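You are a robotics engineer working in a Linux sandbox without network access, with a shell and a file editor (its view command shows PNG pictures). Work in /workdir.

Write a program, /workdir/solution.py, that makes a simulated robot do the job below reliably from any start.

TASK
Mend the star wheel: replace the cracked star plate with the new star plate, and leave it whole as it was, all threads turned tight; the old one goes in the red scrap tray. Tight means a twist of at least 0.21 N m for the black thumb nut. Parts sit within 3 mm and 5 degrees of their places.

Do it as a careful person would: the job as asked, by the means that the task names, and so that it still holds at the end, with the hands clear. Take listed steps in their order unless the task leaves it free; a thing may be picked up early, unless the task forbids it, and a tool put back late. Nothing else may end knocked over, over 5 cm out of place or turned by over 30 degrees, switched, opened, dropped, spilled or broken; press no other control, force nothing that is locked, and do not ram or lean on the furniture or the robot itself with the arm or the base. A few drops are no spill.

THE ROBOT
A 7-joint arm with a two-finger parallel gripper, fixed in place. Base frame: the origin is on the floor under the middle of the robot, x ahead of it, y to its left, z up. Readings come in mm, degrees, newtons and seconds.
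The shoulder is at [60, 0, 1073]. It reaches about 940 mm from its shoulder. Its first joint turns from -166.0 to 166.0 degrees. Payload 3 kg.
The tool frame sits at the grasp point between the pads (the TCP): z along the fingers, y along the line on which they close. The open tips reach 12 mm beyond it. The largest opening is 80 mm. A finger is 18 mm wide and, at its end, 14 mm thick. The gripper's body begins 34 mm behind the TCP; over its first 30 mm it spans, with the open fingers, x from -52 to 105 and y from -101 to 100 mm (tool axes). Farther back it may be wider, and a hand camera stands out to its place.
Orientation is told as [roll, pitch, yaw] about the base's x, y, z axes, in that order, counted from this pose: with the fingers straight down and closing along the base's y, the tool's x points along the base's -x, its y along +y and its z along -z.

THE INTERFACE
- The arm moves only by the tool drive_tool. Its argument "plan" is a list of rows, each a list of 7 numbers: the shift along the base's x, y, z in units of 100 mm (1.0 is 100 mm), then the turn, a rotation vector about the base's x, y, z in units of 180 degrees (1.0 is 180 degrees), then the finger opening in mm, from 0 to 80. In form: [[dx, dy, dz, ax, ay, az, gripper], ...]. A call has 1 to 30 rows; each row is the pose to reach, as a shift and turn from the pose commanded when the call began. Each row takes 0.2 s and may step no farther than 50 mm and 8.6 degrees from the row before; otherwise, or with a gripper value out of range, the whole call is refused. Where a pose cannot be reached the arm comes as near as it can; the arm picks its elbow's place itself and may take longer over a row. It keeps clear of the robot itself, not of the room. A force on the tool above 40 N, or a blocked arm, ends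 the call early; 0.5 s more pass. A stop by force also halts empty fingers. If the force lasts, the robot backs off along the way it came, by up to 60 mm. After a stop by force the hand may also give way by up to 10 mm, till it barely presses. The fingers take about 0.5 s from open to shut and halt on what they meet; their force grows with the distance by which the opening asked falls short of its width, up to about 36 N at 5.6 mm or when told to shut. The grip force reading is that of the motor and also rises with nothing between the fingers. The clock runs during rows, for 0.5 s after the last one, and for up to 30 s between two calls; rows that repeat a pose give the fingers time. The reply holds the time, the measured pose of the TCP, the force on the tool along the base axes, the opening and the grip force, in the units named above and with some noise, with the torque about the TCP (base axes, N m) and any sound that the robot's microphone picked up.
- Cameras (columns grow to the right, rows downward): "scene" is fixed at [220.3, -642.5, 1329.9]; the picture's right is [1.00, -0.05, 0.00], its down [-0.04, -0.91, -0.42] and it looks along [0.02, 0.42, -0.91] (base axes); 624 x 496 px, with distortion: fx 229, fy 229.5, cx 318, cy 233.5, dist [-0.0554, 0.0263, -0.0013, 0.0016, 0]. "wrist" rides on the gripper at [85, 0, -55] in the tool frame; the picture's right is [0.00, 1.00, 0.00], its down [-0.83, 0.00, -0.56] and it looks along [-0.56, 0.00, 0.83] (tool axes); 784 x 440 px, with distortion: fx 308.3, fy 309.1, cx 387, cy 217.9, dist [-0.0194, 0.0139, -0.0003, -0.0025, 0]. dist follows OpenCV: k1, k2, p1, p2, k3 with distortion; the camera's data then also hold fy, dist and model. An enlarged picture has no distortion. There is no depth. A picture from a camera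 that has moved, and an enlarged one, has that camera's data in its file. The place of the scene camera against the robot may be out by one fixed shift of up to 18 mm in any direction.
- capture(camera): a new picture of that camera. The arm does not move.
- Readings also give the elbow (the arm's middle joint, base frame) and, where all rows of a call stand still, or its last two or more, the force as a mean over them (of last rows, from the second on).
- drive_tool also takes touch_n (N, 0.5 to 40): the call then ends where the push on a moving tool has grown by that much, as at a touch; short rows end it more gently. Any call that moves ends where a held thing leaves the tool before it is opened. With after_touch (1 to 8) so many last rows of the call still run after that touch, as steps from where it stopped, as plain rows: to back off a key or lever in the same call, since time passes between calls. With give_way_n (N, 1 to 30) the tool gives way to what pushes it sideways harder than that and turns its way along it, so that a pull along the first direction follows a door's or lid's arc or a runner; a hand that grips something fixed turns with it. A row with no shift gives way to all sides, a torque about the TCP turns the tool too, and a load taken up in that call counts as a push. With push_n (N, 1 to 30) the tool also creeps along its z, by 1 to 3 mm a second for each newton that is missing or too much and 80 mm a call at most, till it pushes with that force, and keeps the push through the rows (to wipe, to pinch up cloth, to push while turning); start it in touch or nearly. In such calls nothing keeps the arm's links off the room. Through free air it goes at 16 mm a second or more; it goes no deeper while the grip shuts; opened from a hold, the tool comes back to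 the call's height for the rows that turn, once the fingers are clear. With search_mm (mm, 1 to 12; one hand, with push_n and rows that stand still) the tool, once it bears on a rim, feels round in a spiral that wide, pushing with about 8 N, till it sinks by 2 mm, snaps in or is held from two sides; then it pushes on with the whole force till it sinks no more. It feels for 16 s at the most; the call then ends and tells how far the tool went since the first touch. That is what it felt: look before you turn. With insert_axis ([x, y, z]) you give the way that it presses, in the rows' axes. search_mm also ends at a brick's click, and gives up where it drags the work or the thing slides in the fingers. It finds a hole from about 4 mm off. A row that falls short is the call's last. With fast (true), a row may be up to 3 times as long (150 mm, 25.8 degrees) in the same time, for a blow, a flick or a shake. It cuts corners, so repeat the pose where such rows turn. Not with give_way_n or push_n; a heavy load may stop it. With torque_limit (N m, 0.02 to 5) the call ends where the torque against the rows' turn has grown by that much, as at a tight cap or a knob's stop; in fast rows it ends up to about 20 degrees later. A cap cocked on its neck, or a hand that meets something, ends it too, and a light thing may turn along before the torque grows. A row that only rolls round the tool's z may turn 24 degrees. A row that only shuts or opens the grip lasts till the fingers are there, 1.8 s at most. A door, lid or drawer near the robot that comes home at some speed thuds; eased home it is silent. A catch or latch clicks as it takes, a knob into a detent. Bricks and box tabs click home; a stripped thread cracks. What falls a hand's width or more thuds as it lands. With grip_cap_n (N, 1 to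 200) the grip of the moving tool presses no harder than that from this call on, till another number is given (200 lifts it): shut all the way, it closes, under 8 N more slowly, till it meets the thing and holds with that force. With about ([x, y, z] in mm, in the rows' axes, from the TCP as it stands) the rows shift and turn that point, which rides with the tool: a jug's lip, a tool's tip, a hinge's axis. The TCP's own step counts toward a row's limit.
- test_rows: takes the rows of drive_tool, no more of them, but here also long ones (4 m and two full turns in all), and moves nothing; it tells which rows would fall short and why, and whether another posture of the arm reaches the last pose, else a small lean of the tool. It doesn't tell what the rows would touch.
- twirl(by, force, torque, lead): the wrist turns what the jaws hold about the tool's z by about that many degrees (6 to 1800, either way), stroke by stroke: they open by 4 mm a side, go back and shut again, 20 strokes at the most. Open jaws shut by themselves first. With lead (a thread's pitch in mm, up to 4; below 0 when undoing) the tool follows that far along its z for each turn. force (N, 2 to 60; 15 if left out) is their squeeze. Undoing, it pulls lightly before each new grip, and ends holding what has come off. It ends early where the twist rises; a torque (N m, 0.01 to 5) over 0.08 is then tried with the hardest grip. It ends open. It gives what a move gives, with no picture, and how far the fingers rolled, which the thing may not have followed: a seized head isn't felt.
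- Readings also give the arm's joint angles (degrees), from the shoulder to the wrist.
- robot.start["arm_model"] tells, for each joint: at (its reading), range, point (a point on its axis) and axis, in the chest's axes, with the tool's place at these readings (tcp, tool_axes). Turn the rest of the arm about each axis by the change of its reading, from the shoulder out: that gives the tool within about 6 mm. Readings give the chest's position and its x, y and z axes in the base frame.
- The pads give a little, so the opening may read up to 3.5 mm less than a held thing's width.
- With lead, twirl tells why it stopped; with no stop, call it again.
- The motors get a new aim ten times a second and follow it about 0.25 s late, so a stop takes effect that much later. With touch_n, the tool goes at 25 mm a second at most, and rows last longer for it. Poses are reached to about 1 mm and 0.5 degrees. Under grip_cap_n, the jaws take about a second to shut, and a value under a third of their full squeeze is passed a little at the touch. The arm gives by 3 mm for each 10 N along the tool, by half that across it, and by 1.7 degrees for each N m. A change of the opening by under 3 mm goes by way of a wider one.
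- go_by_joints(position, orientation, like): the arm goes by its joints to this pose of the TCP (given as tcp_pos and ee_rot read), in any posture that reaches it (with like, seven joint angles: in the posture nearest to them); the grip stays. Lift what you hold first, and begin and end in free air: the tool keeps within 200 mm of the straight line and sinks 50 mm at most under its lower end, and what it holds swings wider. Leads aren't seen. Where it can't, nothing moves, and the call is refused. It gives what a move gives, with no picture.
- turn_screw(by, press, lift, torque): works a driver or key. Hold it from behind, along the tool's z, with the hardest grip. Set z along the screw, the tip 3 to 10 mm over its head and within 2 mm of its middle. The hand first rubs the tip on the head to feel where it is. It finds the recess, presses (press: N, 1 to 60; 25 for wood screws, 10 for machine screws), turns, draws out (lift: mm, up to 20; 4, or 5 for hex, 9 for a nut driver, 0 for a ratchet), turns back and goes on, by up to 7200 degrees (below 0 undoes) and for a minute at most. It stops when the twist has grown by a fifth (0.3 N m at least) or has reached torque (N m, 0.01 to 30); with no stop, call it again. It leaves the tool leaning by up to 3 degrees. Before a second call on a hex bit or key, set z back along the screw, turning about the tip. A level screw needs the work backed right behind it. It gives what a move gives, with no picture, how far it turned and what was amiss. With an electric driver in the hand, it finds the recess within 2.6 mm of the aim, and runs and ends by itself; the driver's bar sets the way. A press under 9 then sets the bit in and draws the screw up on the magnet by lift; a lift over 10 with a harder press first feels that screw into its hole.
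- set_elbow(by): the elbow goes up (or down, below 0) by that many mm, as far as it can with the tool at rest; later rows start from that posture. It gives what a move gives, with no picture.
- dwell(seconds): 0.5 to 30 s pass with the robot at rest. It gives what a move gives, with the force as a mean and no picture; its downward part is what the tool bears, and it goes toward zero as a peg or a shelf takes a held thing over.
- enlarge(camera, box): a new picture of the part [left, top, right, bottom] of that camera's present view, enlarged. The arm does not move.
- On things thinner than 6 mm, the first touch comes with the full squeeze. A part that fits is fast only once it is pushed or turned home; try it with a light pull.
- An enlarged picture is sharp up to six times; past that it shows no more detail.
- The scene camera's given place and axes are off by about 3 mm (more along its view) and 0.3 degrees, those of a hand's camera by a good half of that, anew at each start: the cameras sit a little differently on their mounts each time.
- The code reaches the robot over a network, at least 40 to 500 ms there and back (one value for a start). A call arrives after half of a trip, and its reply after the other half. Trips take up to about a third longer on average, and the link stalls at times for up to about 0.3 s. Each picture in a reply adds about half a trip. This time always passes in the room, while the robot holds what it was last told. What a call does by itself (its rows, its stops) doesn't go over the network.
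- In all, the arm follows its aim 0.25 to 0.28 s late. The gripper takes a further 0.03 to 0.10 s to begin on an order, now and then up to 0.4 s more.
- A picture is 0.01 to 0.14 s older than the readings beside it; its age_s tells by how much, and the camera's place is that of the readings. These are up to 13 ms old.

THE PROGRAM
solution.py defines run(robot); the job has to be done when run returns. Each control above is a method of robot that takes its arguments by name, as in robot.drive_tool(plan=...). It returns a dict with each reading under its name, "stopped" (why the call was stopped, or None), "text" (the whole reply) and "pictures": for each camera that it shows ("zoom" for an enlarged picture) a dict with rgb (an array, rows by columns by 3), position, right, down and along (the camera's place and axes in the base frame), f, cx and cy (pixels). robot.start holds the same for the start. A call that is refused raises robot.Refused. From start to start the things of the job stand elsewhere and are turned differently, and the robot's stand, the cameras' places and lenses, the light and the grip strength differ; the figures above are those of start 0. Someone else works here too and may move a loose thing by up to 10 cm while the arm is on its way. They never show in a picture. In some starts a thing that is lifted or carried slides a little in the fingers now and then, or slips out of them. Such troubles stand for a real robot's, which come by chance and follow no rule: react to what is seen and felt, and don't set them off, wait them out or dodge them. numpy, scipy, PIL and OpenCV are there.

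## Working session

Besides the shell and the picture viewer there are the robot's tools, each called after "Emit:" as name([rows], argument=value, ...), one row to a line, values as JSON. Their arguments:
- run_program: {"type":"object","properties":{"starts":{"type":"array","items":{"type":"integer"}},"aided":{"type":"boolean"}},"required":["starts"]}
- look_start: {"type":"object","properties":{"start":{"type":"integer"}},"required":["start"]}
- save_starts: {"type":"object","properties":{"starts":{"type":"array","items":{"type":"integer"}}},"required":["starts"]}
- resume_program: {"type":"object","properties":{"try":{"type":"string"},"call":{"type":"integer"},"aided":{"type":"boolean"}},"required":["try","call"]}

Start 0 reads:
t: 0.0
tcp_pos: [144.2, -385.9, 1127.4]
ee_rot: [0.0, 0.0, 0.0]
wrist_force: [-1.0, 0.0, -0.4]
wrist_torque: [0.01, -0.01, -0.03]
gripper_width: 79.9
finger_force: 0.1
joint angles: [-76.1, -29.1, -1.4, 139.3, -0.7, 69.9, -77.1]
elbow: [40.9, 78.8, 1387.5]
chest position: [-0.1, -0.0, 1073.0]
chest axes: [[1.0, 0.0, 0.0], [0.0, 1.0, 0.0], [0.0, 0.0, 1.0]]
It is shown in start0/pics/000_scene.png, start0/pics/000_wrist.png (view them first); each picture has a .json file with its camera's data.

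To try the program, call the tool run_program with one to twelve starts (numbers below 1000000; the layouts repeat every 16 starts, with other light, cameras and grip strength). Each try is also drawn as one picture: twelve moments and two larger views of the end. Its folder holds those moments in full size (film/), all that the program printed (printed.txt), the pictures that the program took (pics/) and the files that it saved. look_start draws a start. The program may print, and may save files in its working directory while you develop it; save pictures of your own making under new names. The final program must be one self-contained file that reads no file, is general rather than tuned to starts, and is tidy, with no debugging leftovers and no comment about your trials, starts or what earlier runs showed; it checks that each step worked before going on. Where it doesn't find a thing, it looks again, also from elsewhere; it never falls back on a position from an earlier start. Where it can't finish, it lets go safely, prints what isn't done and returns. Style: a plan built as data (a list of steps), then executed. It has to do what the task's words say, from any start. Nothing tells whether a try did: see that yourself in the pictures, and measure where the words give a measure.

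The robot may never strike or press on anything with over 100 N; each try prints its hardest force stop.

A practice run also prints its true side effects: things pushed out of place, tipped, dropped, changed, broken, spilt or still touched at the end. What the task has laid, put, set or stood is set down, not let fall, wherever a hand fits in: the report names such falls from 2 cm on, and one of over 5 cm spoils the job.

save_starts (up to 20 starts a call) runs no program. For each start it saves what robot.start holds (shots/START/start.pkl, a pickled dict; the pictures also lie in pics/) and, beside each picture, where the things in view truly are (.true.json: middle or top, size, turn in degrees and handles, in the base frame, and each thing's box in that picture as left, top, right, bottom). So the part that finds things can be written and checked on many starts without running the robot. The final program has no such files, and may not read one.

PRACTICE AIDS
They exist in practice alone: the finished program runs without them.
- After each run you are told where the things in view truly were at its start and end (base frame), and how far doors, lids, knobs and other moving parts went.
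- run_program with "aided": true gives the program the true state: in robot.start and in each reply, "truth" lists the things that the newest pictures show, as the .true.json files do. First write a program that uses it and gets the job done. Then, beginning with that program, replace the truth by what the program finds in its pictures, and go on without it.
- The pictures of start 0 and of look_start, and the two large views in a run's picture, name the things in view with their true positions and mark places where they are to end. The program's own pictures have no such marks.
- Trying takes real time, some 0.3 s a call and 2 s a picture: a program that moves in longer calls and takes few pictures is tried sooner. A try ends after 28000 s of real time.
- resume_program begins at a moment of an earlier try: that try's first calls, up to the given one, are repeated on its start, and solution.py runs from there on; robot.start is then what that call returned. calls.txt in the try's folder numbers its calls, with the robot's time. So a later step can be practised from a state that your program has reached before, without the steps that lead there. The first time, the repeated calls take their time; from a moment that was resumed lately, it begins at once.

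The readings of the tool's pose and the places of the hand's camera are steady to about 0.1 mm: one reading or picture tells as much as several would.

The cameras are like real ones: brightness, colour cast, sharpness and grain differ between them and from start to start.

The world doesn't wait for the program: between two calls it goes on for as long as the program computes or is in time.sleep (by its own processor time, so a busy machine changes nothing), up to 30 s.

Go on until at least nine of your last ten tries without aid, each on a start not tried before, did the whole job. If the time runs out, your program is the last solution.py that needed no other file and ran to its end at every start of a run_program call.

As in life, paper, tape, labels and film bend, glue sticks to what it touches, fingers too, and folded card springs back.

```bash
cd /workdir; ls -laR . | head -50; cat start0/pics/*.json; nproc; python3 -V
```

```text
.:
total 16
drwxr-xr-x  4 agent agent 4096 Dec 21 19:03 .
drwxr-xr-x 22 root  root  4096 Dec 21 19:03 ..
drwxr-xr-x  2 agent agent 4096 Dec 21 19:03 pics
drwxr-xr-x  3 agent agent 4096 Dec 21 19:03 start0

./pics:
total 8
drwxr-xr-x 2 agent agent 4096 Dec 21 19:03 .
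drwxr-xr-x 4 agent agent 4096 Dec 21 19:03 ..

./start0:
total 12
drwxr-xr-x 3 agent agent 4096 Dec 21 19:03 .
drwxr-xr-x 4 agent agent 4096 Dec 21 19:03 ..
drwxr-xr-x 2 agent agent 4096 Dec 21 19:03 pics

./start0/pics:
total 772
drwxr-xr-x 2 agent agent   4096 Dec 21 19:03 .
drwxr-xr-x 3 agent agent   4096 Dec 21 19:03 ..
-rw-r--r-- 1 agent agent    276 Jan  1  1970 000_scene.json
-rw-r--r-- 1 agent agent 368725 Jan  1  1970 000_scene.png
-rw-r--r-- 1 agent agent    274 Jan  1  1970 000_wrist.json
-rw-r--r-- 1 agent agent 401169 Jan  1  1970 000_wrist.png
{"position": [220.3, -642.5, 1329.9], "right": [0.9988, -0.0484, 0.0], "down": [-0.0439, -0.9064, -0.4201], "along": [0.0203, 0.4196, -0.9075], "f": 229.0, "cx": 318.0, "cy": 233.5, "fy": 229.5, "dist": [-0.0554, 0.0263, -0.0013, 0.0016, 0], "model": "radial", "age_s": 0.086}{"position": [58.8, -387.6, 1182.3], "right": [-0.0003, 1.0, 0.0012], "down": [0.8267, -0.0005, 0.5626], "along": [0.5626, 0.0012, -0.8267], "f": 308.3, "cx": 387.0, "cy": 217.9, "fy": 309.1, "dist": [-0.0194, 0.0139, -0.0003, -0.0025, 0], "model": "radial", "age_s": 0.048}2
Python 3.13.15
```

View /workdir/start0/pics/000_scene.png

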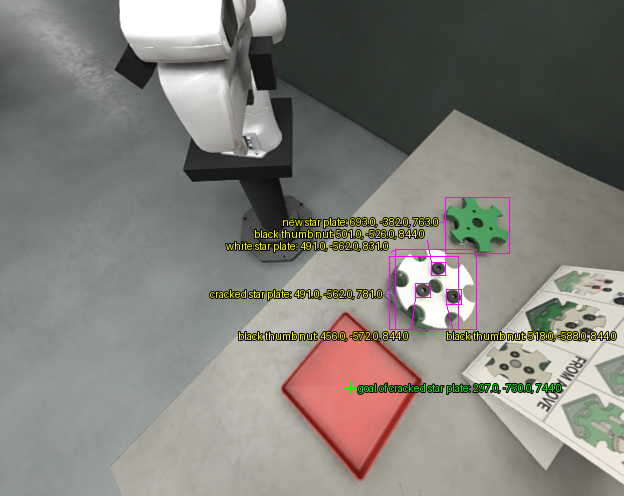

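View /workdir/start0/pics/000_wrist.png

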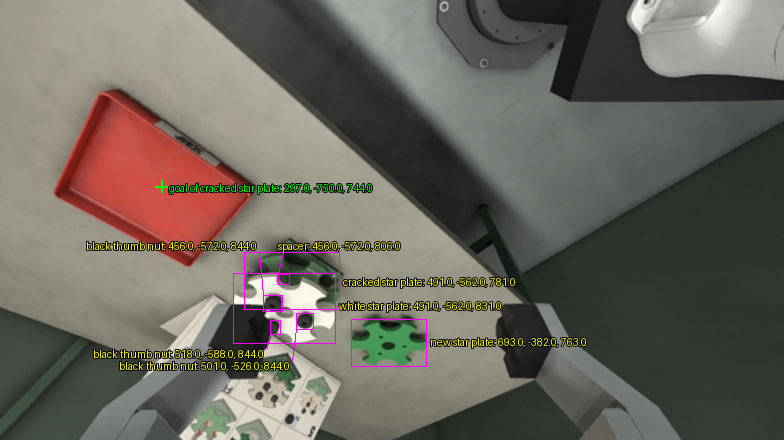

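Emit:
save_starts(starts=[0,1,2,3,4,5,6,7,8,9,10,11,12,13,14,15])

```text
shots/0: start.pkl, pics/000_scene.true.json, pics/000_wrist.true.json
shots/1: start.pkl, pics/000_scene.true.json, pics/000_wrist.true.json
shots/2: start.pkl, pics/000_scene.true.json, pics/000_wrist.true.json
shots/3: start.pkl, pics/000_scene.true.json, pics/000_wrist.true.json
shots/4: start.pkl, pics/000_scene.true.json, pics/000_wrist.true.json
shots/5: start.pkl, pics/000_scene.true.json, pics/000_wrist.true.json
shots/6: start.pkl, pics/000_scene.true.json, pics/000_wrist.true.json
shots/7: start.pkl, pics/000_scene.true.json, pics/000_wrist.true.json
shots/8: start.pkl, pics/000_scene.true.json, pics/000_wrist.true.json
shots/9: start.pkl, pics/000_scene.true.json, pics/000_wrist.true.json
shots/10: start.pkl, pics/000_scene.true.json, pics/000_wrist.true.json
shots/11: start.pkl, pics/000_scene.true.json, pics/000_wrist.true.json
shots/12: start.pkl, pics/000_scene.true.json, pics/000_wrist.true.json
shots/13: start.pkl, pics/000_scene.true.json, pics/000_wrist.true.json
shots/14: start.pkl, pics/000_scene.true.json, pics/000_wrist.true.json
shots/15: start.pkl, pics/000_scene.true.json, pics/000_wrist.true.json
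```

Emit:
look_start(start=1)

```text
t: 0.0
tcp_pos: [474.9, 62.2, 1042.3]
ee_rot: [0.0, 0.0, 0.0]
wrist_force: [-0.2, -1.0, 0.7]
wrist_torque: [0.0, 0.0, 0.01]
gripper_width: 80.2
finger_force: 0.1
joint angles: [8.5, -20.2, 0.1, 144.6, 0.0, 55.6, 8.5]
elbow: [28.2, -5.7, 1397.1]
chest position: [0.1, -0.1, 1073.0]
chest axes: [[1.0, 0.0002, 0.0], [-0.0002, 1.0, 0.0], [0.0, 0.0, 1.0]]
pictures: runs/002_start1/pics/000_scene.png, runs/002_start1/pics/000_wrist.png
```

```bash
cd /workdir; cat shots/0/pics/*.true.json; echo; python3 -c "
import pickle
d=pickle.load(open('shots/0/start.pkl','rb'))
for k,v in d.items():
    if k!='pictures': print(k,':',v)
for k,v in d['pictures'].items():
    print(k,{a:(b if a!='rgb' else b.shape) for a,b in v.items()})
"
```

```text
{"time_s": 0.0, "things": [{"name": "new star plate", "centre": [693.0, -382.0, 763.0], "size": [166.0, 172.0, 10.0], "yaw": -123.0, "tilt": 0, "foot_top_z": [758.0, 768.0], "box": [445, 197, 509, 253]}, {"name": "spacer", "centre": [456.0, -572.0, 806.0], "size": [18.0, 18.0, 40.0], "yaw": -135.0, "tilt": 0, "foot_top_z": [786.0, 826.0]}, {"name": "white star plate", "centre": [491.0, -562.0, 831.0], "size": [168.0, 172.0, 10.0], "yaw": -135.0, "tilt": 0, "foot_top_z": [826.0, 836.0], "box": [395, 249, 476, 329]}, {"name": "black thumb nut", "centre": [518.0, -588.0, 844.0], "size": [28.0, 28.0, 16.0], "yaw": -135.0, "tilt": 0, "foot_top_z": [836.0, 852.0], "box": [446, 289, 461, 304]}, {"name": "black thumb nut", "centre": [501.0, -526.0, 844.0], "size": [28.0, 28.0, 16.0], "yaw": -135.0, "tilt": 0, "foot_top_z": [836.0, 852.0], "box": [431, 262, 445, 275]}, {"name": "black thumb nut", "centre": [456.0, -572.0, 844.0], "size": [28.0, 28.0, 16.0], "yaw": -135.0, "tilt": 0, "foot_top_z": [836.0, 852.0],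 "box": [415, 283, 430, 297]}, {"name": "cracked star plate", "centre": [491.0, -562.0, 781.0], "size": [166.0, 172.0, 10.0], "yaw": -135.0, "tilt": 0, "foot_top_z": [776.0, 786.0], "box": [389, 256, 458, 329]}, {"name": "red scrap tray", "top": [297.0, -750.0, 744.0], "size": [214.0, 214.0], "yaw": -135.0}]}{"time_s": 0.0, "things": [{"name": "new star plate", "centre": [693.0, -382.0, 763.0], "size": [166.0, 172.0, 10.0], "yaw": -123.0, "tilt": 0, "foot_top_z": [758.0, 768.0], "box": [351, 319, 426, 366]}, {"name": "spacer", "centre": [456.0, -572.0, 806.0], "size": [18.0, 18.0, 40.0], "yaw": -135.0, "tilt": 0, "foot_top_z": [786.0, 826.0], "box": [278, 274, 289, 284]}, {"name": "white star plate", "centre": [491.0, -562.0, 831.0], "size": [168.0, 172.0, 10.0], "yaw": -135.0, "tilt": 0, "foot_top_z": [826.0, 836.0], "box": [233, 273, 335, 343]}, {"name": "black thumb nut", "centre": [518.0, -588.0, 844.0], "size": [28.0, 28.0, 16.0], "yaw": -135.0, "tilt": 0, "foot_top_z": [836.0, 852.0], "box": [270, 320, 280, 334]}, {"name": "black thumb nut", "centre": [501.0, -526.0, 844.0], "size": [28.0, 28.0, 16.0], "yaw": -135.0, "tilt": 0, "foot_top_z": [836.0, 852.0], "box": [296, 313, 313, 329]}, {"name": "black thumb nut", "centre": [456.0, -572.0, 844.0], "size": [28.0, 28.0, 16.0], "yaw": -135.0, "tilt": 0, "foot_top_z": [836.0, 852.0], "box": [263, 295, 282, 311]}, {"name": "cracked star plate", "centre": [491.0, -562.0, 781.0], "size": [166.0, 172.0, 10.0], "yaw": -135.0, "tilt": 0, "foot_top_z": [776.0, 786.0], "box": [244, 252, 339, 309]}, {"name": "red scrap tray", "top": [297.0, -750.0, 744.0], "size": [214.0, 214.0], "yaw": -135.0}]}
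stopped : None
text : t: 0.0
tcp_pos: [144.2, -385.9, 1127.4]
ee_rot: [0.0, 0.0, 0.0]
wrist_force: [-1.0, 0.0, -0.4]
wrist_torque: [0.01, -0.01, -0.03]
gripper_width: 79.9
finger_force: 0.1
joint angles: [-76.1, -29.1, -1.4, 139.3, -0.7, 69.9, -77.1]
elbow: [40.9, 78.8, 1387.5]
chest position: [-0.1, -0.0, 1073.0]
chest axes: [[1.0, 0.0, 0.0], [0.0, 1.0, 0.0], [0.0, 0.0, 1.0]]
t : 0.0
tcp_pos : [144.2, -385.9, 1127.4]
ee_rot : [0.0, 0.0, 0.0]
wrist_force : [-1.0, 0.0, -0.4]
wrist_torque : [0.01, -0.01, -0.03]
gripper_width : 79.9
finger_force : 0.1
joint angles : [-76.1, -29.1, -1.4, 139.3, -0.7, 69.9, -77.1]
elbow : [40.9, 78.8, 1387.5]
chest position : [-0.1, -0.0, 1073.0]
chest axes : [[1.0, 0.0, 0.0], [0.0, 1.0, 0.0], [0.0, 0.0, 1.0]]
arm_model : {'at': [-76.11, -29.15, -1.36, 139.27, -0.7, 69.87, -77.05], 'range': [[-164.0, 164.0], [-99.0, 99.0], [-164.0, 164.0], [6.0, 174.0], [-164.0, 164.0], [-33.0, 179.0], [-209.0, 119.0]], 'point': [[60.0, 0.0, 0.0], [60.0, 0.0, 0.0], [23.1, 149.4, 276.0], [38.4, 79.0, 316.2], [124.5, -300.3, 261.4], [124.5, -300.3, 261.4], [144.2, -386.0, 154.4]], 'axis': [[0.0, 0.0, 1.0], [0.9708, 0.24, 0.0], [-0.1169, 0.4728, 0.8734], [0.9755, 0.2197, 0.0116], [0.2102, -0.9151, -0.3442], [0.9746, 0.2239, 0.0001], [0.0001, 0.0, -1.0]], 'slides': [False, False, False, False, False, False, False], 'tcp': [144.2, -386.0, 54.4], 'tool_axes': [[-1.0, 0.0002, -0.0001], [0.0002, 1.0, 0.0], [0.0001, 0.0, -1.0]]}
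scene {'position': array([ 220.3, -642.5, 1329.9]), 'right': array([ 0.9988, -0.0484,  0.    ]), 'down': array([-0.0439, -0.9064, -0.4201]), 'along': array([ 0.0203,  0.4196, -0.9075]), 'f': 229.0, 'cx': 318.0, 'cy': 233.5, 'fy': 229.5, 'dist': array([-0.0554,  0.0263, -0.0013,  0.0016,  0.    ]), 'model': 'radial', 'age_s': 0.086, 'rgb': (496, 624, 3)}
wrist {'position': array([  58.8, -387.6, 1182.3]), 'right': array([-3.0e-04,  1.0e+00,  1.2e-03]), 'down': array([ 8.267e-01, -5.000e-04,  5.626e-01]), 'along': array([ 0.5626,  0.0012, -0.8267]), 'f': 308.3, 'cx': 387.0, 'cy': 217.9, 'fy': 309.1, 'dist': array([-0.0194,  0.0139, -0.0003, -0.0025,  0.    ]), 'model': 'radial', 'age_s': 0.048, 'rgb': (440, 784, 3)}
```

View /workdir/runs/002_start1/pics/000_scene.png

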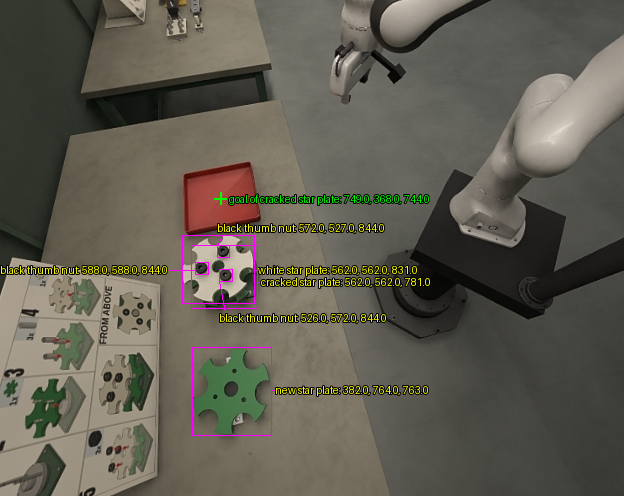

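View /workdir/runs/002_start1/pics/000_wrist.png

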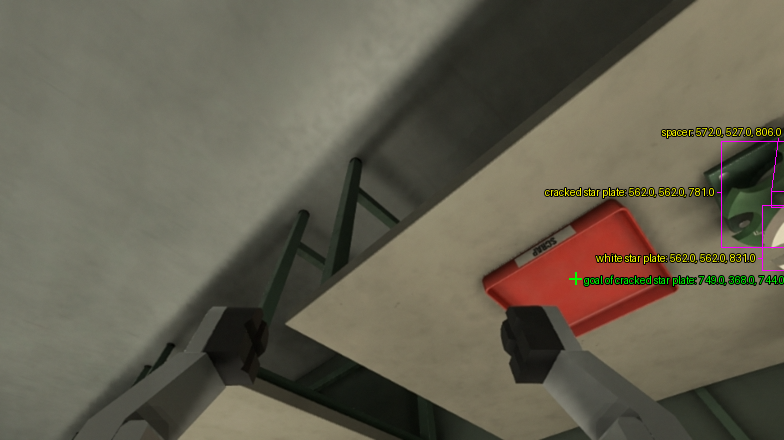

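```bash
cd /workdir; mkdir -p tmp; cat > tmp/ov.py <<'E'
import pickle, json, numpy as np, cv2
ims=[];imw=[]
for s in range(16):
    d=pickle.load(open(f'shots/{s}/start.pkl','rb'))
    t=json.load(open(f'shots/{s}/pics/000_scene.true.json'))
    p=d['pictures']['scene']
    print(s,'tcp',d['tcp_pos'],d['ee_rot'],'sh',d['chest position'],'cam',p['position'],p['along'],p['f'],p['rgb'].shape, d['pictures']['wrist']['f'], d['pictures']['wrist']['rgb'].shape)
    for th in t['things']:
        print('    ',th['name'],th.get('centre',th.get('top')),th['size'],th['yaw'])
    im=p['rgb'][:,:,::-1].copy(); im=cv2.resize(im,(624,496)); cv2.putText(im,str(s),(10,30),0,1,(0,255,255),2); ims.append(im)
    im=d['pictures']['wrist']['rgb'][:,:,::-1].copy(); im=cv2.resize(im,(588,330)); cv2.putText(im,str(s),(10,30),0,1,(0,255,255),2); imw.append(im)
for k in range(2):
    a=ims[8*k:8*k+8]+[np.zeros_like(ims[0])]
    cv2.imwrite(f'tmp/ov{k}.png',np.vstack([np.hstack(a[i*3:i*3+3]) for i in range(3)]))
cv2.imwrite('tmp/ovw.png',np.vstack([np.hstack(imw[i*4:i*4+4]) for i in range(4)]))
E
python3 tmp/ov.py
```

```text
0 tcp [144.2, -385.9, 1127.4] [0.0, 0.0, 0.0] sh [-0.1, -0.0, 1073.0] cam [ 220.3 -642.5 1329.9] [ 0.0203  0.4196 -0.9075] 229.0 (496, 624, 3) 308.3 (440, 784, 3)
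     new star plate [693.0, -382.0, 763.0] [166.0, 172.0, 10.0] -123.0
     spacer [456.0, -572.0, 806.0] [18.0, 18.0, 40.0] -135.0
     white star plate [491.0, -562.0, 831.0] [168.0, 172.0, 10.0] -135.0
     black thumb nut [518.0, -588.0, 844.0] [28.0, 28.0, 16.0] -135.0
     black thumb nut [501.0, -526.0, 844.0] [28.0, 28.0, 16.0] -135.0
     black thumb nut [456.0, -572.0, 844.0] [28.0, 28.0, 16.0] -135.0
     cracked star plate [491.0, -562.0, 781.0] [166.0, 172.0, 10.0] -135.0
     red scrap tray [297.0, -750.0, 744.0] [214.0, 214.0] -135.0
1 tcp [474.9, 62.2, 1042.3] [0.0, 0.0, 0.0] sh [0.1, -0.1, 1073.0] cam [ 224.5  642.7 1490.3] [ 0.2459 -0.4028 -0.8816] 290.5 (496, 624, 3) 308.3 (440, 784, 3)
     new star plate [382.0, 764.0, 763.0] [166.0, 172.0, 10.0] -33.0
     spacer [572.0, 527.0, 806.0] [18.0, 18.0, 40.0] -45.0
     white star plate [562.0, 562.0, 831.0] [168.0, 172.0, 10.0] -45.0
     black thumb nut [588.0, 588.0, 844.0] [28.0, 28.0, 16.0] -45.0
     black thumb nut [526.0, 572.0, 844.0] [28.0, 28.0, 16.0] -45.0
     black thumb nut [572.0, 527.0, 844.0] [28.0, 28.0, 16.0] -45.0
     cracked star plate [562.0, 562.0, 781.0] [166.0, 172.0, 10.0] -45.0
     red scrap tray [749.0, 368.0, 744.0] [214.0, 214.0] -45.0
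2 tcp [376.0, 69.7, 1123.4] [0.0, 0.0, 0.0] sh [0.1, 0.1, 1073.0] cam [ 220.6  640.8 1490.7] [ 0.0332 -0.5064 -0.8617] 248.8 (496, 624, 3) 308.3 (440, 784, 3)
     new star plate [382.0, 764.0, 763.0] [166.0, 172.0, 10.0] -33.0
     spacer [588.0, 588.0, 806.0] [18.0, 18.0, 40.0] -45.0
     spacer [572.0, 526.0, 806.0] [18.0, 18.0, 40.0] -45.0
     white star plate [562.0, 562.0, 831.0] [168.0, 172.0, 10.0] -45.0
     black thumb nut [588.0, 588.0, 844.0] [28.0, 28.0, 16.0] -45.0
     black thumb nut [526.0, 572.0, 844.0] [28.0, 28.0, 16.0] -45.0
     black thumb nut [572.0, 526.0, 844.0] [28.0, 28.0, 16.0] -45.0
     cracked star plate [562.0, 562.0, 781.0] [166.0, 172.0, 10.0] -45.0
     red scrap tray [750.0, 368.0, 744.0] [214.0, 214.0] -45.0
3 tcp [521.3, 57.3, 1044.0] [0.0, 0.0, 0.0] sh [-0.3, 0.1, 1072.9] cam [ 223.   642.4 1490.2] [ 0.1691 -0.4265 -0.8886] 276.8 (496, 624, 3) 308.3 (440, 784, 3)
     new star plate [382.0, 764.0, 763.0] [166.0, 172.0, 10.0] -33.0
     white star plate [562.0, 562.0, 831.0] [168.0, 172.0, 10.0] -45.0
     black thumb nut [588.0, 588.0, 844.0] [28.0, 28.0, 16.0] -45.0
     black thumb nut [526.0, 572.0, 844.0] [28.0, 28.0, 16.0] -45.0
     black thumb nut [572.0, 526.0, 844.0] [28.0, 28.0, 16.0] -45.0
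     cracked star plate [562.0, 562.0, 781.0] [166.0, 172.0, 10.0] -45.0
     red scrap tray [750.0, 368.0, 744.0] [214.0, 214.0] -45.0
4 tcp [383.4, 297.3, 1124.8] [0.0, 0.0, 0.0] sh [-0.2, -0.1, 1072.9] cam [ 229.6  650.3 1491. ] [ 0.5335  0.0142 -0.8457] 262.2 (496, 624, 3) 308.3 (440, 784, 3)
     new star plate [382.0, 764.0, 763.0] [166.0, 172.0, 10.0] -33.0
     spacer [588.0, 588.0, 806.0] [18.0, 18.0, 40.0] -45.0
     spacer [526.0, 572.0, 806.0] [18.0, 18.0, 40.0] -45.0
     spacer [572.0, 526.0, 806.0] [18.0, 18.0, 40.0] -45.0
     white star plate [562.0, 562.0, 831.0] [168.0, 172.0, 10.0] -45.0
     black thumb nut [588.0, 588.0, 844.0] [28.0, 28.0, 16.0] -45.0
     black thumb nut [526.0, 572.0, 844.0] [28.0, 28.0, 16.0] -45.0
     black thumb nut [572.0, 526.0, 844.0] [28.0, 28.0, 16.0] -45.0
     cracked star plate [562.0, 562.0, 781.0] [166.0, 172.0, 10.0] -45.0
     red scrap tray [750.0, 368.0, 744.0] [214.0, 214.0] -45.0
5 tcp [483.3, 206.6, 1035.5] [0.0, 0.0, 0.0] sh [-0.1, 0.0, 1073.0] cam [ 231.8  502.8 1492.9] [ 0.6589  0.1548 -0.7361] 271.9 (496, 624, 3) 308.3 (440, 784, 3)
     new star plate [382.0, 764.0, 763.0] [166.0, 172.0, 10.0] -33.0
     spacer [588.0, 588.0, 806.0] [18.0, 18.0, 40.0] -45.0
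     spacer [572.0, 527.0, 806.0] [18.0, 18.0, 40.0] -45.0
     white star plate [562.0, 562.0, 831.0] [168.0, 172.0, 10.0] -45.0
     black thumb nut [588.0, 588.0, 844.0] [28.0, 28.0, 16.0] -45.0
     black thumb nut [526.0, 572.0, 844.0] [28.0, 28.0, 16.0] -45.0
     black thumb nut [572.0, 527.0, 844.0] [28.0, 28.0, 16.0] -45.0
     cracked star plate [562.0, 562.0, 781.0] [166.0, 172.0, 10.0] -45.0
     red scrap tray [749.0, 368.0, 744.0] [214.0, 214.0] -45.0
     scrap tray [749.0, 368.0, 754.0] [220.0, 220.0, 28.0] -45.0
6 tcp [362.1, 413.5, 1132.1] [0.0, 0.0, 0.0] sh [-0.2, 0.0, 1073.1] cam [ 224.8  644.9 1489.6] [ 0.2666 -0.2872 -0.92  ] 266.3 (496, 624, 3) 308.3 (440, 784, 3)
     new star plate [382.0, 764.0, 763.0] [166.0, 172.0, 10.0] -33.0
     spacer [588.0, 588.0, 806.0] [18.0, 18.0, 40.0] -45.0
     spacer [526.0, 572.0, 806.0] [18.0, 18.0, 40.0] -45.0
     white star plate [562.0, 562.0, 831.0] [168.0, 172.0, 10.0] -45.0
     black thumb nut [588.0, 588.0, 844.0] [28.0, 28.0, 16.0] -45.0
     black thumb nut [526.0, 572.0, 844.0] [28.0, 28.0, 16.0] -45.0
     black thumb nut [572.0, 526.0, 844.0] [28.0, 28.0, 16.0] -45.0
     cracked star plate [562.0, 562.0, 781.0] [166.0, 172.0, 10.0] -45.0
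     red scrap tray [750.0, 368.0, 744.0] [214.0, 214.0] -45.0
7 tcp [317.3, -366.8, 1124.6] [0.0, 0.0, 0.0] sh [-0.1, -0.1, 1073.0] cam [ 223.7 -643.3 1329.8] [ 0.2016  0.3689 -0.9073] 229.0 (496, 624, 3) 308.3 (440, 784, 3)
     new star plate [693.0, -382.0, 763.0] [166.0, 172.0, 10.0] -123.0
     spacer [518.0, -588.0, 806.0] [18.0, 18.0, 40.0] -135.0
     spacer [456.0, -572.0, 806.0] [18.0, 18.0, 40.0] -135.0
     white star plate [491.0, -562.0, 831.0] [168.0, 172.0, 10.0] -135.0
     black thumb nut [518.0, -588.0, 844.0] [28.0, 28.0, 16.0] -135.0
     black thumb nut [501.0, -526.0, 844.0] [28.0, 28.0, 16.0] -135.0
     black thumb nut [456.0, -572.0, 844.0] [28.0, 28.0, 16.0] -135.0
     cracked star plate [491.0, -562.0, 781.0] [166.0, 172.0, 10.0] -135.0
     red scrap tray [297.0, -750.0, 744.0] [214.0, 214.0] -135.0
8 tcp [374.1, 308.7, 1029.9] [0.0, 0.0, 0.0] sh [0.2, 0.1, 1073.0] cam [ 218.2  643.2 1489.6] [-0.0979 -0.3788 -0.9203] 282.3 (496, 624, 3) 308.3 (440, 784, 3)
     new star plate [240.0, 622.0, 763.0] [166.0, 172.0, 10.0] -33.0
     spacer [447.0, 447.0, 806.0] [18.0, 18.0, 40.0] -45.0
     white star plate [421.0, 421.0, 831.0] [168.0, 172.0, 10.0] -45.0
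     black thumb nut [447.0, 447.0, 844.0] [28.0, 28.0, 16.0] -45.0
     black thumb nut [385.0, 430.0, 844.0] [28.0, 28.0, 16.0] -45.0
     black thumb nut [430.0, 385.0, 844.0] [28.0, 28.0, 16.0] -45.0
     cracked star plate [421.0, 421.0, 781.0] [166.0, 172.0, 10.0] -45.0
     red scrap tray [608.0, 226.0, 744.0] [214.0, 214.0] -45.0
     scrap tray [608.0, 226.0, 754.0] [220.0, 220.0, 28.0] -45.0
9 tcp [289.3, 389.2, 1121.5] [0.0, 0.0, 0.0] sh [0.1, -0.1, 1073.0] cam [ 400.2  491.5 1490.3] [ 0.0096 -0.4706 -0.8823] 264.3 (496, 624, 3) 308.3 (440, 784, 3)
     new star plate [523.0, 481.0, 763.0] [166.0, 172.0, 10.0] -33.0
     spacer [668.0, 289.0, 806.0] [18.0, 18.0, 40.0] -45.0
     white star plate [704.0, 279.0, 831.0] [168.0, 172.0, 10.0] -45.0
     black thumb nut [730.0, 306.0, 844.0] [28.0, 28.0, 16.0] -45.0
     black thumb nut [668.0, 289.0, 844.0] [28.0, 28.0, 16.0] -45.0
     black thumb nut [713.0, 244.0, 844.0] [28.0, 28.0, 16.0] -45.0
     cracked star plate [704.0, 279.0, 781.0] [166.0, 172.0, 10.0] -45.0
     red scrap tray [891.0, 85.0, 744.0] [214.0, 214.0] -45.0
10 tcp [62.3, 433.1, 1045.7] [0.0, 0.0, 0.0] sh [0.0, 0.1, 1073.1] cam [ 396.5  644.1 1489.5] [-0.1897 -0.3256 -0.9263] 268.3 (496, 624, 3) 308.3 (440, 784, 3)
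     new star plate [382.0, 764.0, 763.0] [166.0, 172.0, 10.0] -33.0
     spacer [526.0, 572.0, 806.0] [18.0, 18.0, 40.0] -45.0
     white star plate [562.0, 562.0, 831.0] [168.0, 172.0, 10.0] -45.0
     black thumb nut [588.0, 588.0, 844.0] [28.0, 28.0, 16.0] -45.0
     black thumb nut [526.0, 572.0, 844.0] [28.0, 28.0, 16.0] -45.0
     black thumb nut [572.0, 526.0, 844.0] [28.0, 28.0, 16.0] -45.0
     cracked star plate [562.0, 562.0, 781.0] [166.0, 172.0, 10.0] -45.0
     red scrap tray [750.0, 368.0, 744.0] [214.0, 214.0] -45.0
11 tcp [383.8, 309.4, 1100.0] [0.0, 0.0, 0.0] sh [-0.0, 0.0, 1073.1] cam [ 226.7  495.2 1330.2] [ 0.3709 -0.2677 -0.8893] 235.4 (496, 624, 3) 308.3 (440, 784, 3)
     new star plate [382.0, 764.0, 763.0] [166.0, 172.0, 10.0] -33.0
     spacer [588.0, 588.0, 806.0] [18.0, 18.0, 40.0] -45.0
     spacer [526.0, 572.0, 806.0] [18.0, 18.0, 40.0] -45.0
     spacer [572.0, 527.0, 806.0] [18.0, 18.0, 40.0] -45.0
     white star plate [562.0, 562.0, 831.0] [168.0, 172.0, 10.0] -45.0
     black thumb nut [588.0, 588.0, 844.0] [28.0, 28.0, 16.0] -45.0
     black thumb nut [526.0, 572.0, 844.0] [28.0, 28.0, 16.0] -45.0
     black thumb nut [572.0, 527.0, 844.0] [28.0, 28.0, 16.0] -45.0
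     cracked star plate [562.0, 562.0, 781.0] [166.0, 172.0, 10.0] -45.0
     red scrap tray [749.0, 368.0, 744.0] [214.0, 214.0] -45.0
12 tcp [399.7, 273.4, 1039.0] [0.0, 0.0, 0.0] sh [0.1, -0.0, 1072.9] cam [ 220.7  495.3 1328.9] [ 0.0409 -0.2589 -0.965 ] 243.8 (496, 624, 3) 308.3 (440, 784, 3)
     new star plate [382.0, 764.0, 763.0] [166.0, 172.0, 10.0] -33.0
     spacer [588.0, 588.0, 806.0] [18.0, 18.0, 40.0] -45.0
     spacer [526.0, 572.0, 806.0] [18.0, 18.0, 40.0] -45.0
     spacer [572.0, 527.0, 806.0] [18.0, 18.0, 40.0] -45.0
     white star plate [562.0, 562.0, 831.0] [168.0, 172.0, 10.0] -45.0
     black thumb nut [588.0, 588.0, 844.0] [28.0, 28.0, 16.0] -45.0
     black thumb nut [526.0, 572.0, 844.0] [28.0, 28.0, 16.0] -45.0
     black thumb nut [572.0, 527.0, 844.0] [28.0, 28.0, 16.0] -45.0
     cracked star plate [562.0, 562.0, 781.0] [166.0, 172.0, 10.0] -45.0
     red scrap tray [749.0, 368.0, 744.0] [214.0, 214.0] -45.0
13 tcp [392.9, 300.6, 1089.4] [0.0, 0.0, 0.0] sh [-0.1, -0.1, 1073.0] cam [ 228.6  644.9 1331.2] [ 0.4778 -0.2834 -0.8315] 229.0 (496, 624, 3) 308.3 (440, 784, 3)
     new star plate [240.0, 622.0, 763.0] [166.0, 172.0, 10.0] -33.0
     spacer [447.0, 447.0, 806.0] [18.0, 18.0, 40.0] -45.0
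     white star plate [421.0, 421.0, 831.0] [168.0, 172.0, 10.0] -45.0
     black thumb nut [447.0, 447.0, 844.0] [28.0, 28.0, 16.0] -45.0
     black thumb nut [385.0, 430.0, 844.0] [28.0, 28.0, 16.0] -45.0
     black thumb nut [430.0, 385.0, 844.0] [28.0, 28.0, 16.0] -45.0
     cracked star plate [421.0, 421.0, 781.0] [166.0, 172.0, 10.0] -45.0
     red scrap tray [608.0, 226.0, 744.0] [214.0, 214.0] -45.0
     scrap tray [608.0, 226.0, 754.0] [220.0, 220.0, 28.0] -45.0
14 tcp [427.3, -99.3, 1099.4] [0.0, 0.0, 0.0] sh [-0.1, 0.1, 1073.4] cam [  59.  -487.4 1337. ] [ 0.4983  0.6977 -0.5147] 286.1 (496, 624, 3) 308.3 (440, 784, 3)
     new star plate [810.0, 320.0, 763.0] [166.0, 172.0, 10.0] -78.0
     spacer [832.0, 50.0, 806.0] [18.0, 18.0, 40.0] -90.0
     spacer [776.0, 18.0, 806.0] [18.0, 18.0, 40.0] -90.0
     white star plate [795.0, 50.0, 831.0] [168.0, 172.0, 10.0] -90.0
     black thumb nut [832.0, 50.0, 844.0] [28.0, 28.0, 16.0] -90.0
     black thumb nut [776.0, 82.0, 844.0] [28.0, 28.0, 16.0] -90.0
     black thumb nut [776.0, 18.0, 844.0] [28.0, 28.0, 16.0] -90.0
     cracked star plate [795.0, 50.0, 781.0] [166.0, 172.0, 10.0] -90.0
     red scrap tray [790.0, -220.0, 744.0] [214.0, 214.0] -90.0
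15 tcp [246.6, 368.4, 1038.8] [0.0, 0.0, 0.0] sh [-0.1, 0.0, 1072.9] cam [ 217.2  643.5 1489.7] [-0.1528 -0.3622 -0.9195] 295.4 (496, 624, 3) 308.3 (440, 784, 3)
     new star plate [240.0, 622.0, 763.0] [166.0, 172.0, 10.0] -33.0
     white star plate [421.0, 421.0, 831.0] [168.0, 172.0, 10.0] -45.0
     black thumb nut [447.0, 447.0, 844.0] [28.0, 28.0, 16.0] -45.0
     black thumb nut [385.0, 430.0, 844.0] [28.0, 28.0, 16.0] -45.0
     black thumb nut [430.0, 385.0, 844.0] [28.0, 28.0, 16.0] -45.0
     cracked star plate [421.0, 421.0, 781.0] [166.0, 172.0, 10.0] -45.0
     red scrap tray [608.0, 226.0, 744.0] [214.0, 214.0] -45.0
```

View /workdir/tmp/ov0.png

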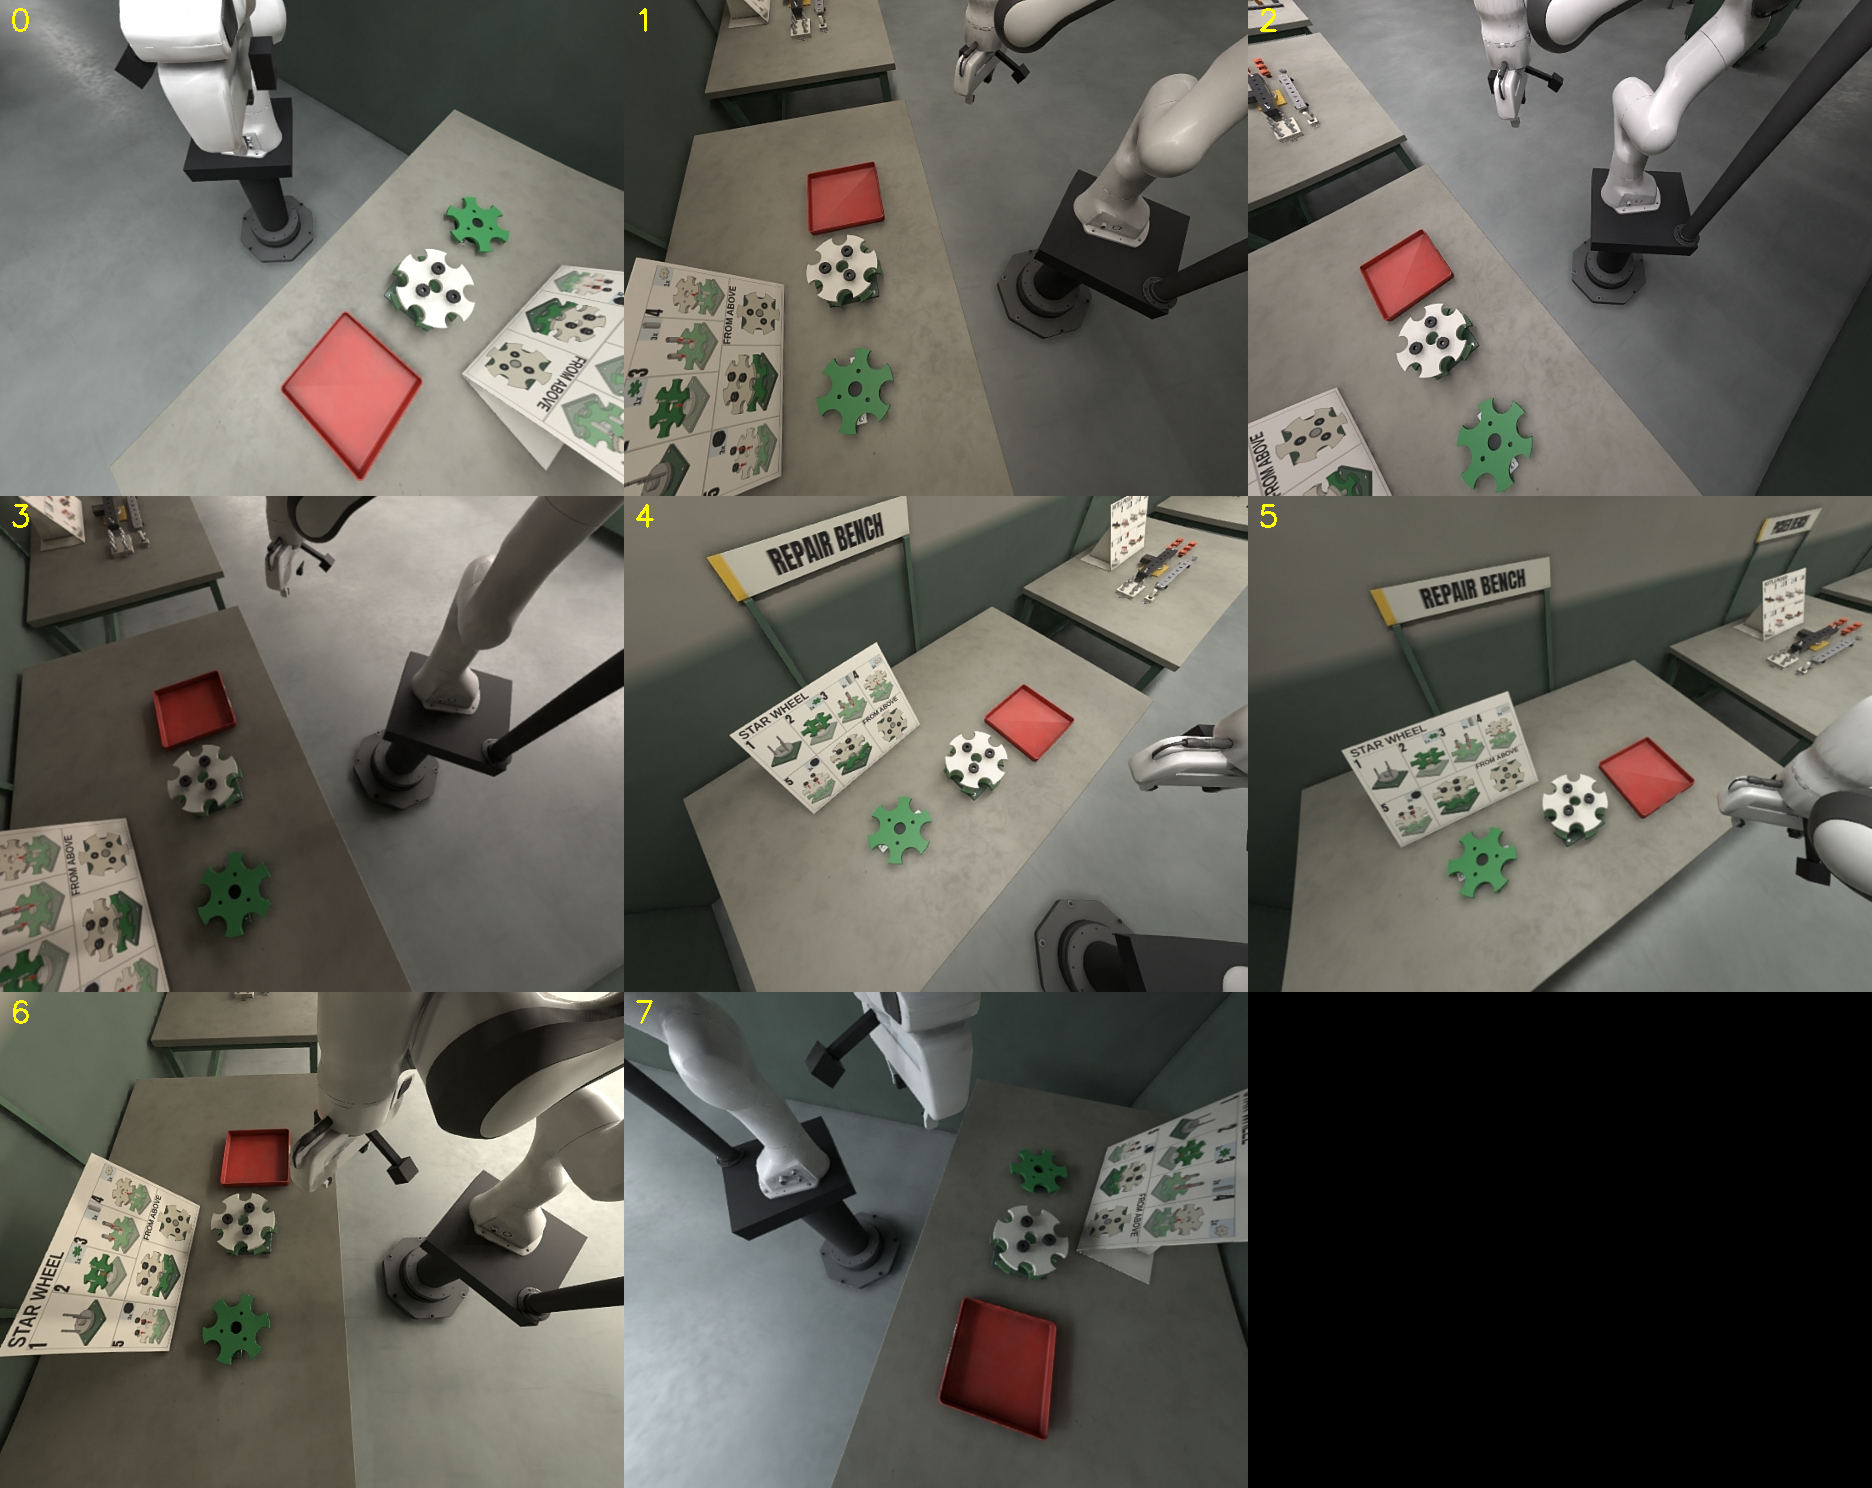

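View /workdir/tmp/ov1.png

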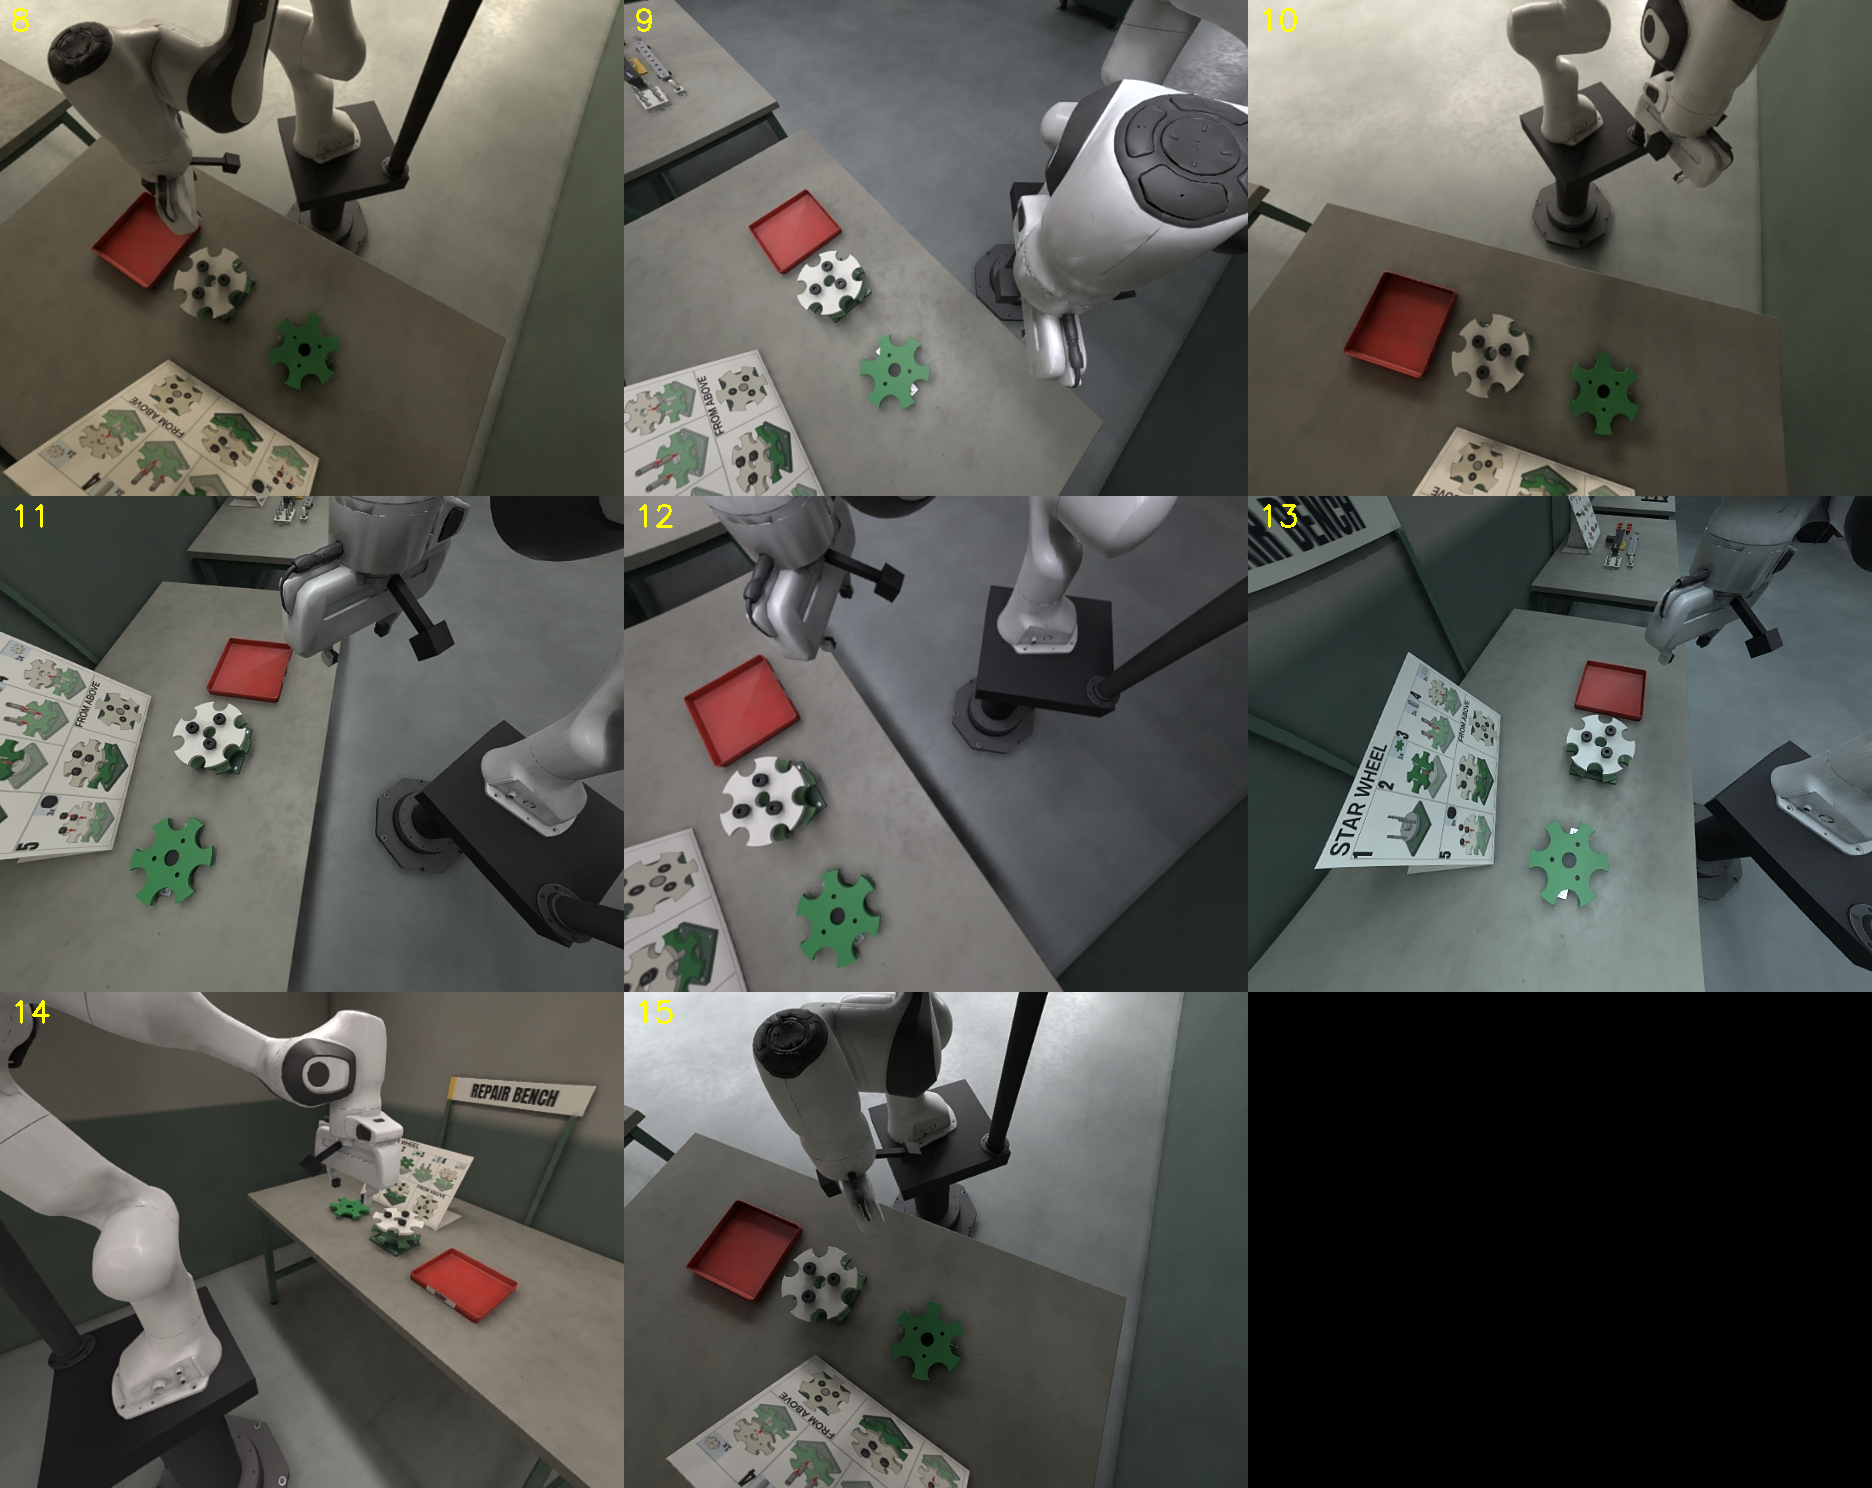

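```bash
cd /workdir; cat > solution.py <<'E'
import numpy as np, cv2
from scipy.spatial.transform import Rotation as Rot
R0=np.diag([-1.,1,-1])
def run(robot):
    st=robot.start
    print(st.get('truth'))
    cur=st
    def go(p,rpy):
        try:
            r=robot.go_by_joints(position=list(map(float,p)),orientation=list(map(float,rpy)))
            print(r['text'])
        except robot.Refused as e:
            print('refused',e)
    def pic(z=None):
        r=robot.capture(camera='wrist'); print(r['text'])
        return r
    # start 13: wheel at 421,421
    go([380,380,1000],[0,0,45]); r=pic(); print(r.keys()); print(r['truth'])
    robot.enlarge(camera='wrist',box=[250,100,530,330])
    go([430,430,920],[0,0,45]); pic()
    go([360,360,900],[0,0,45]); pic()
    go([330,330,800],Rot.from_matrix((Rot.from_euler('z',45,degrees=True)*Rot.from_euler('y',-35,degrees=True)).as_matrix()).as_euler('xyz',degrees=True)); pic()
    go([330,330,1000],Rot.from_matrix((Rot.from_euler('z',45,degrees=True)*Rot.from_euler('y',-35,degrees=True)).as_matrix()).as_euler('xyz',degrees=True)); pic()
    robot.enlarge(camera='wrist',box=[100,50,480,330])
    go([240,622,900],[0,0,45]); pic()
    go([240,622,830],[0,0,45]); pic()
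    go([170,550,800],[0,0,45]); pic()
    go([170,550,1000],[0,0,45])
    go([400,560,1000],Rot.from_matrix((Rot.from_euler('z',45,degrees=True)*Rot.from_euler('y',-15,degrees=True)).as_matrix()).as_euler('xyz',degrees=True)); pic()
E
```

```text
(no output)
```

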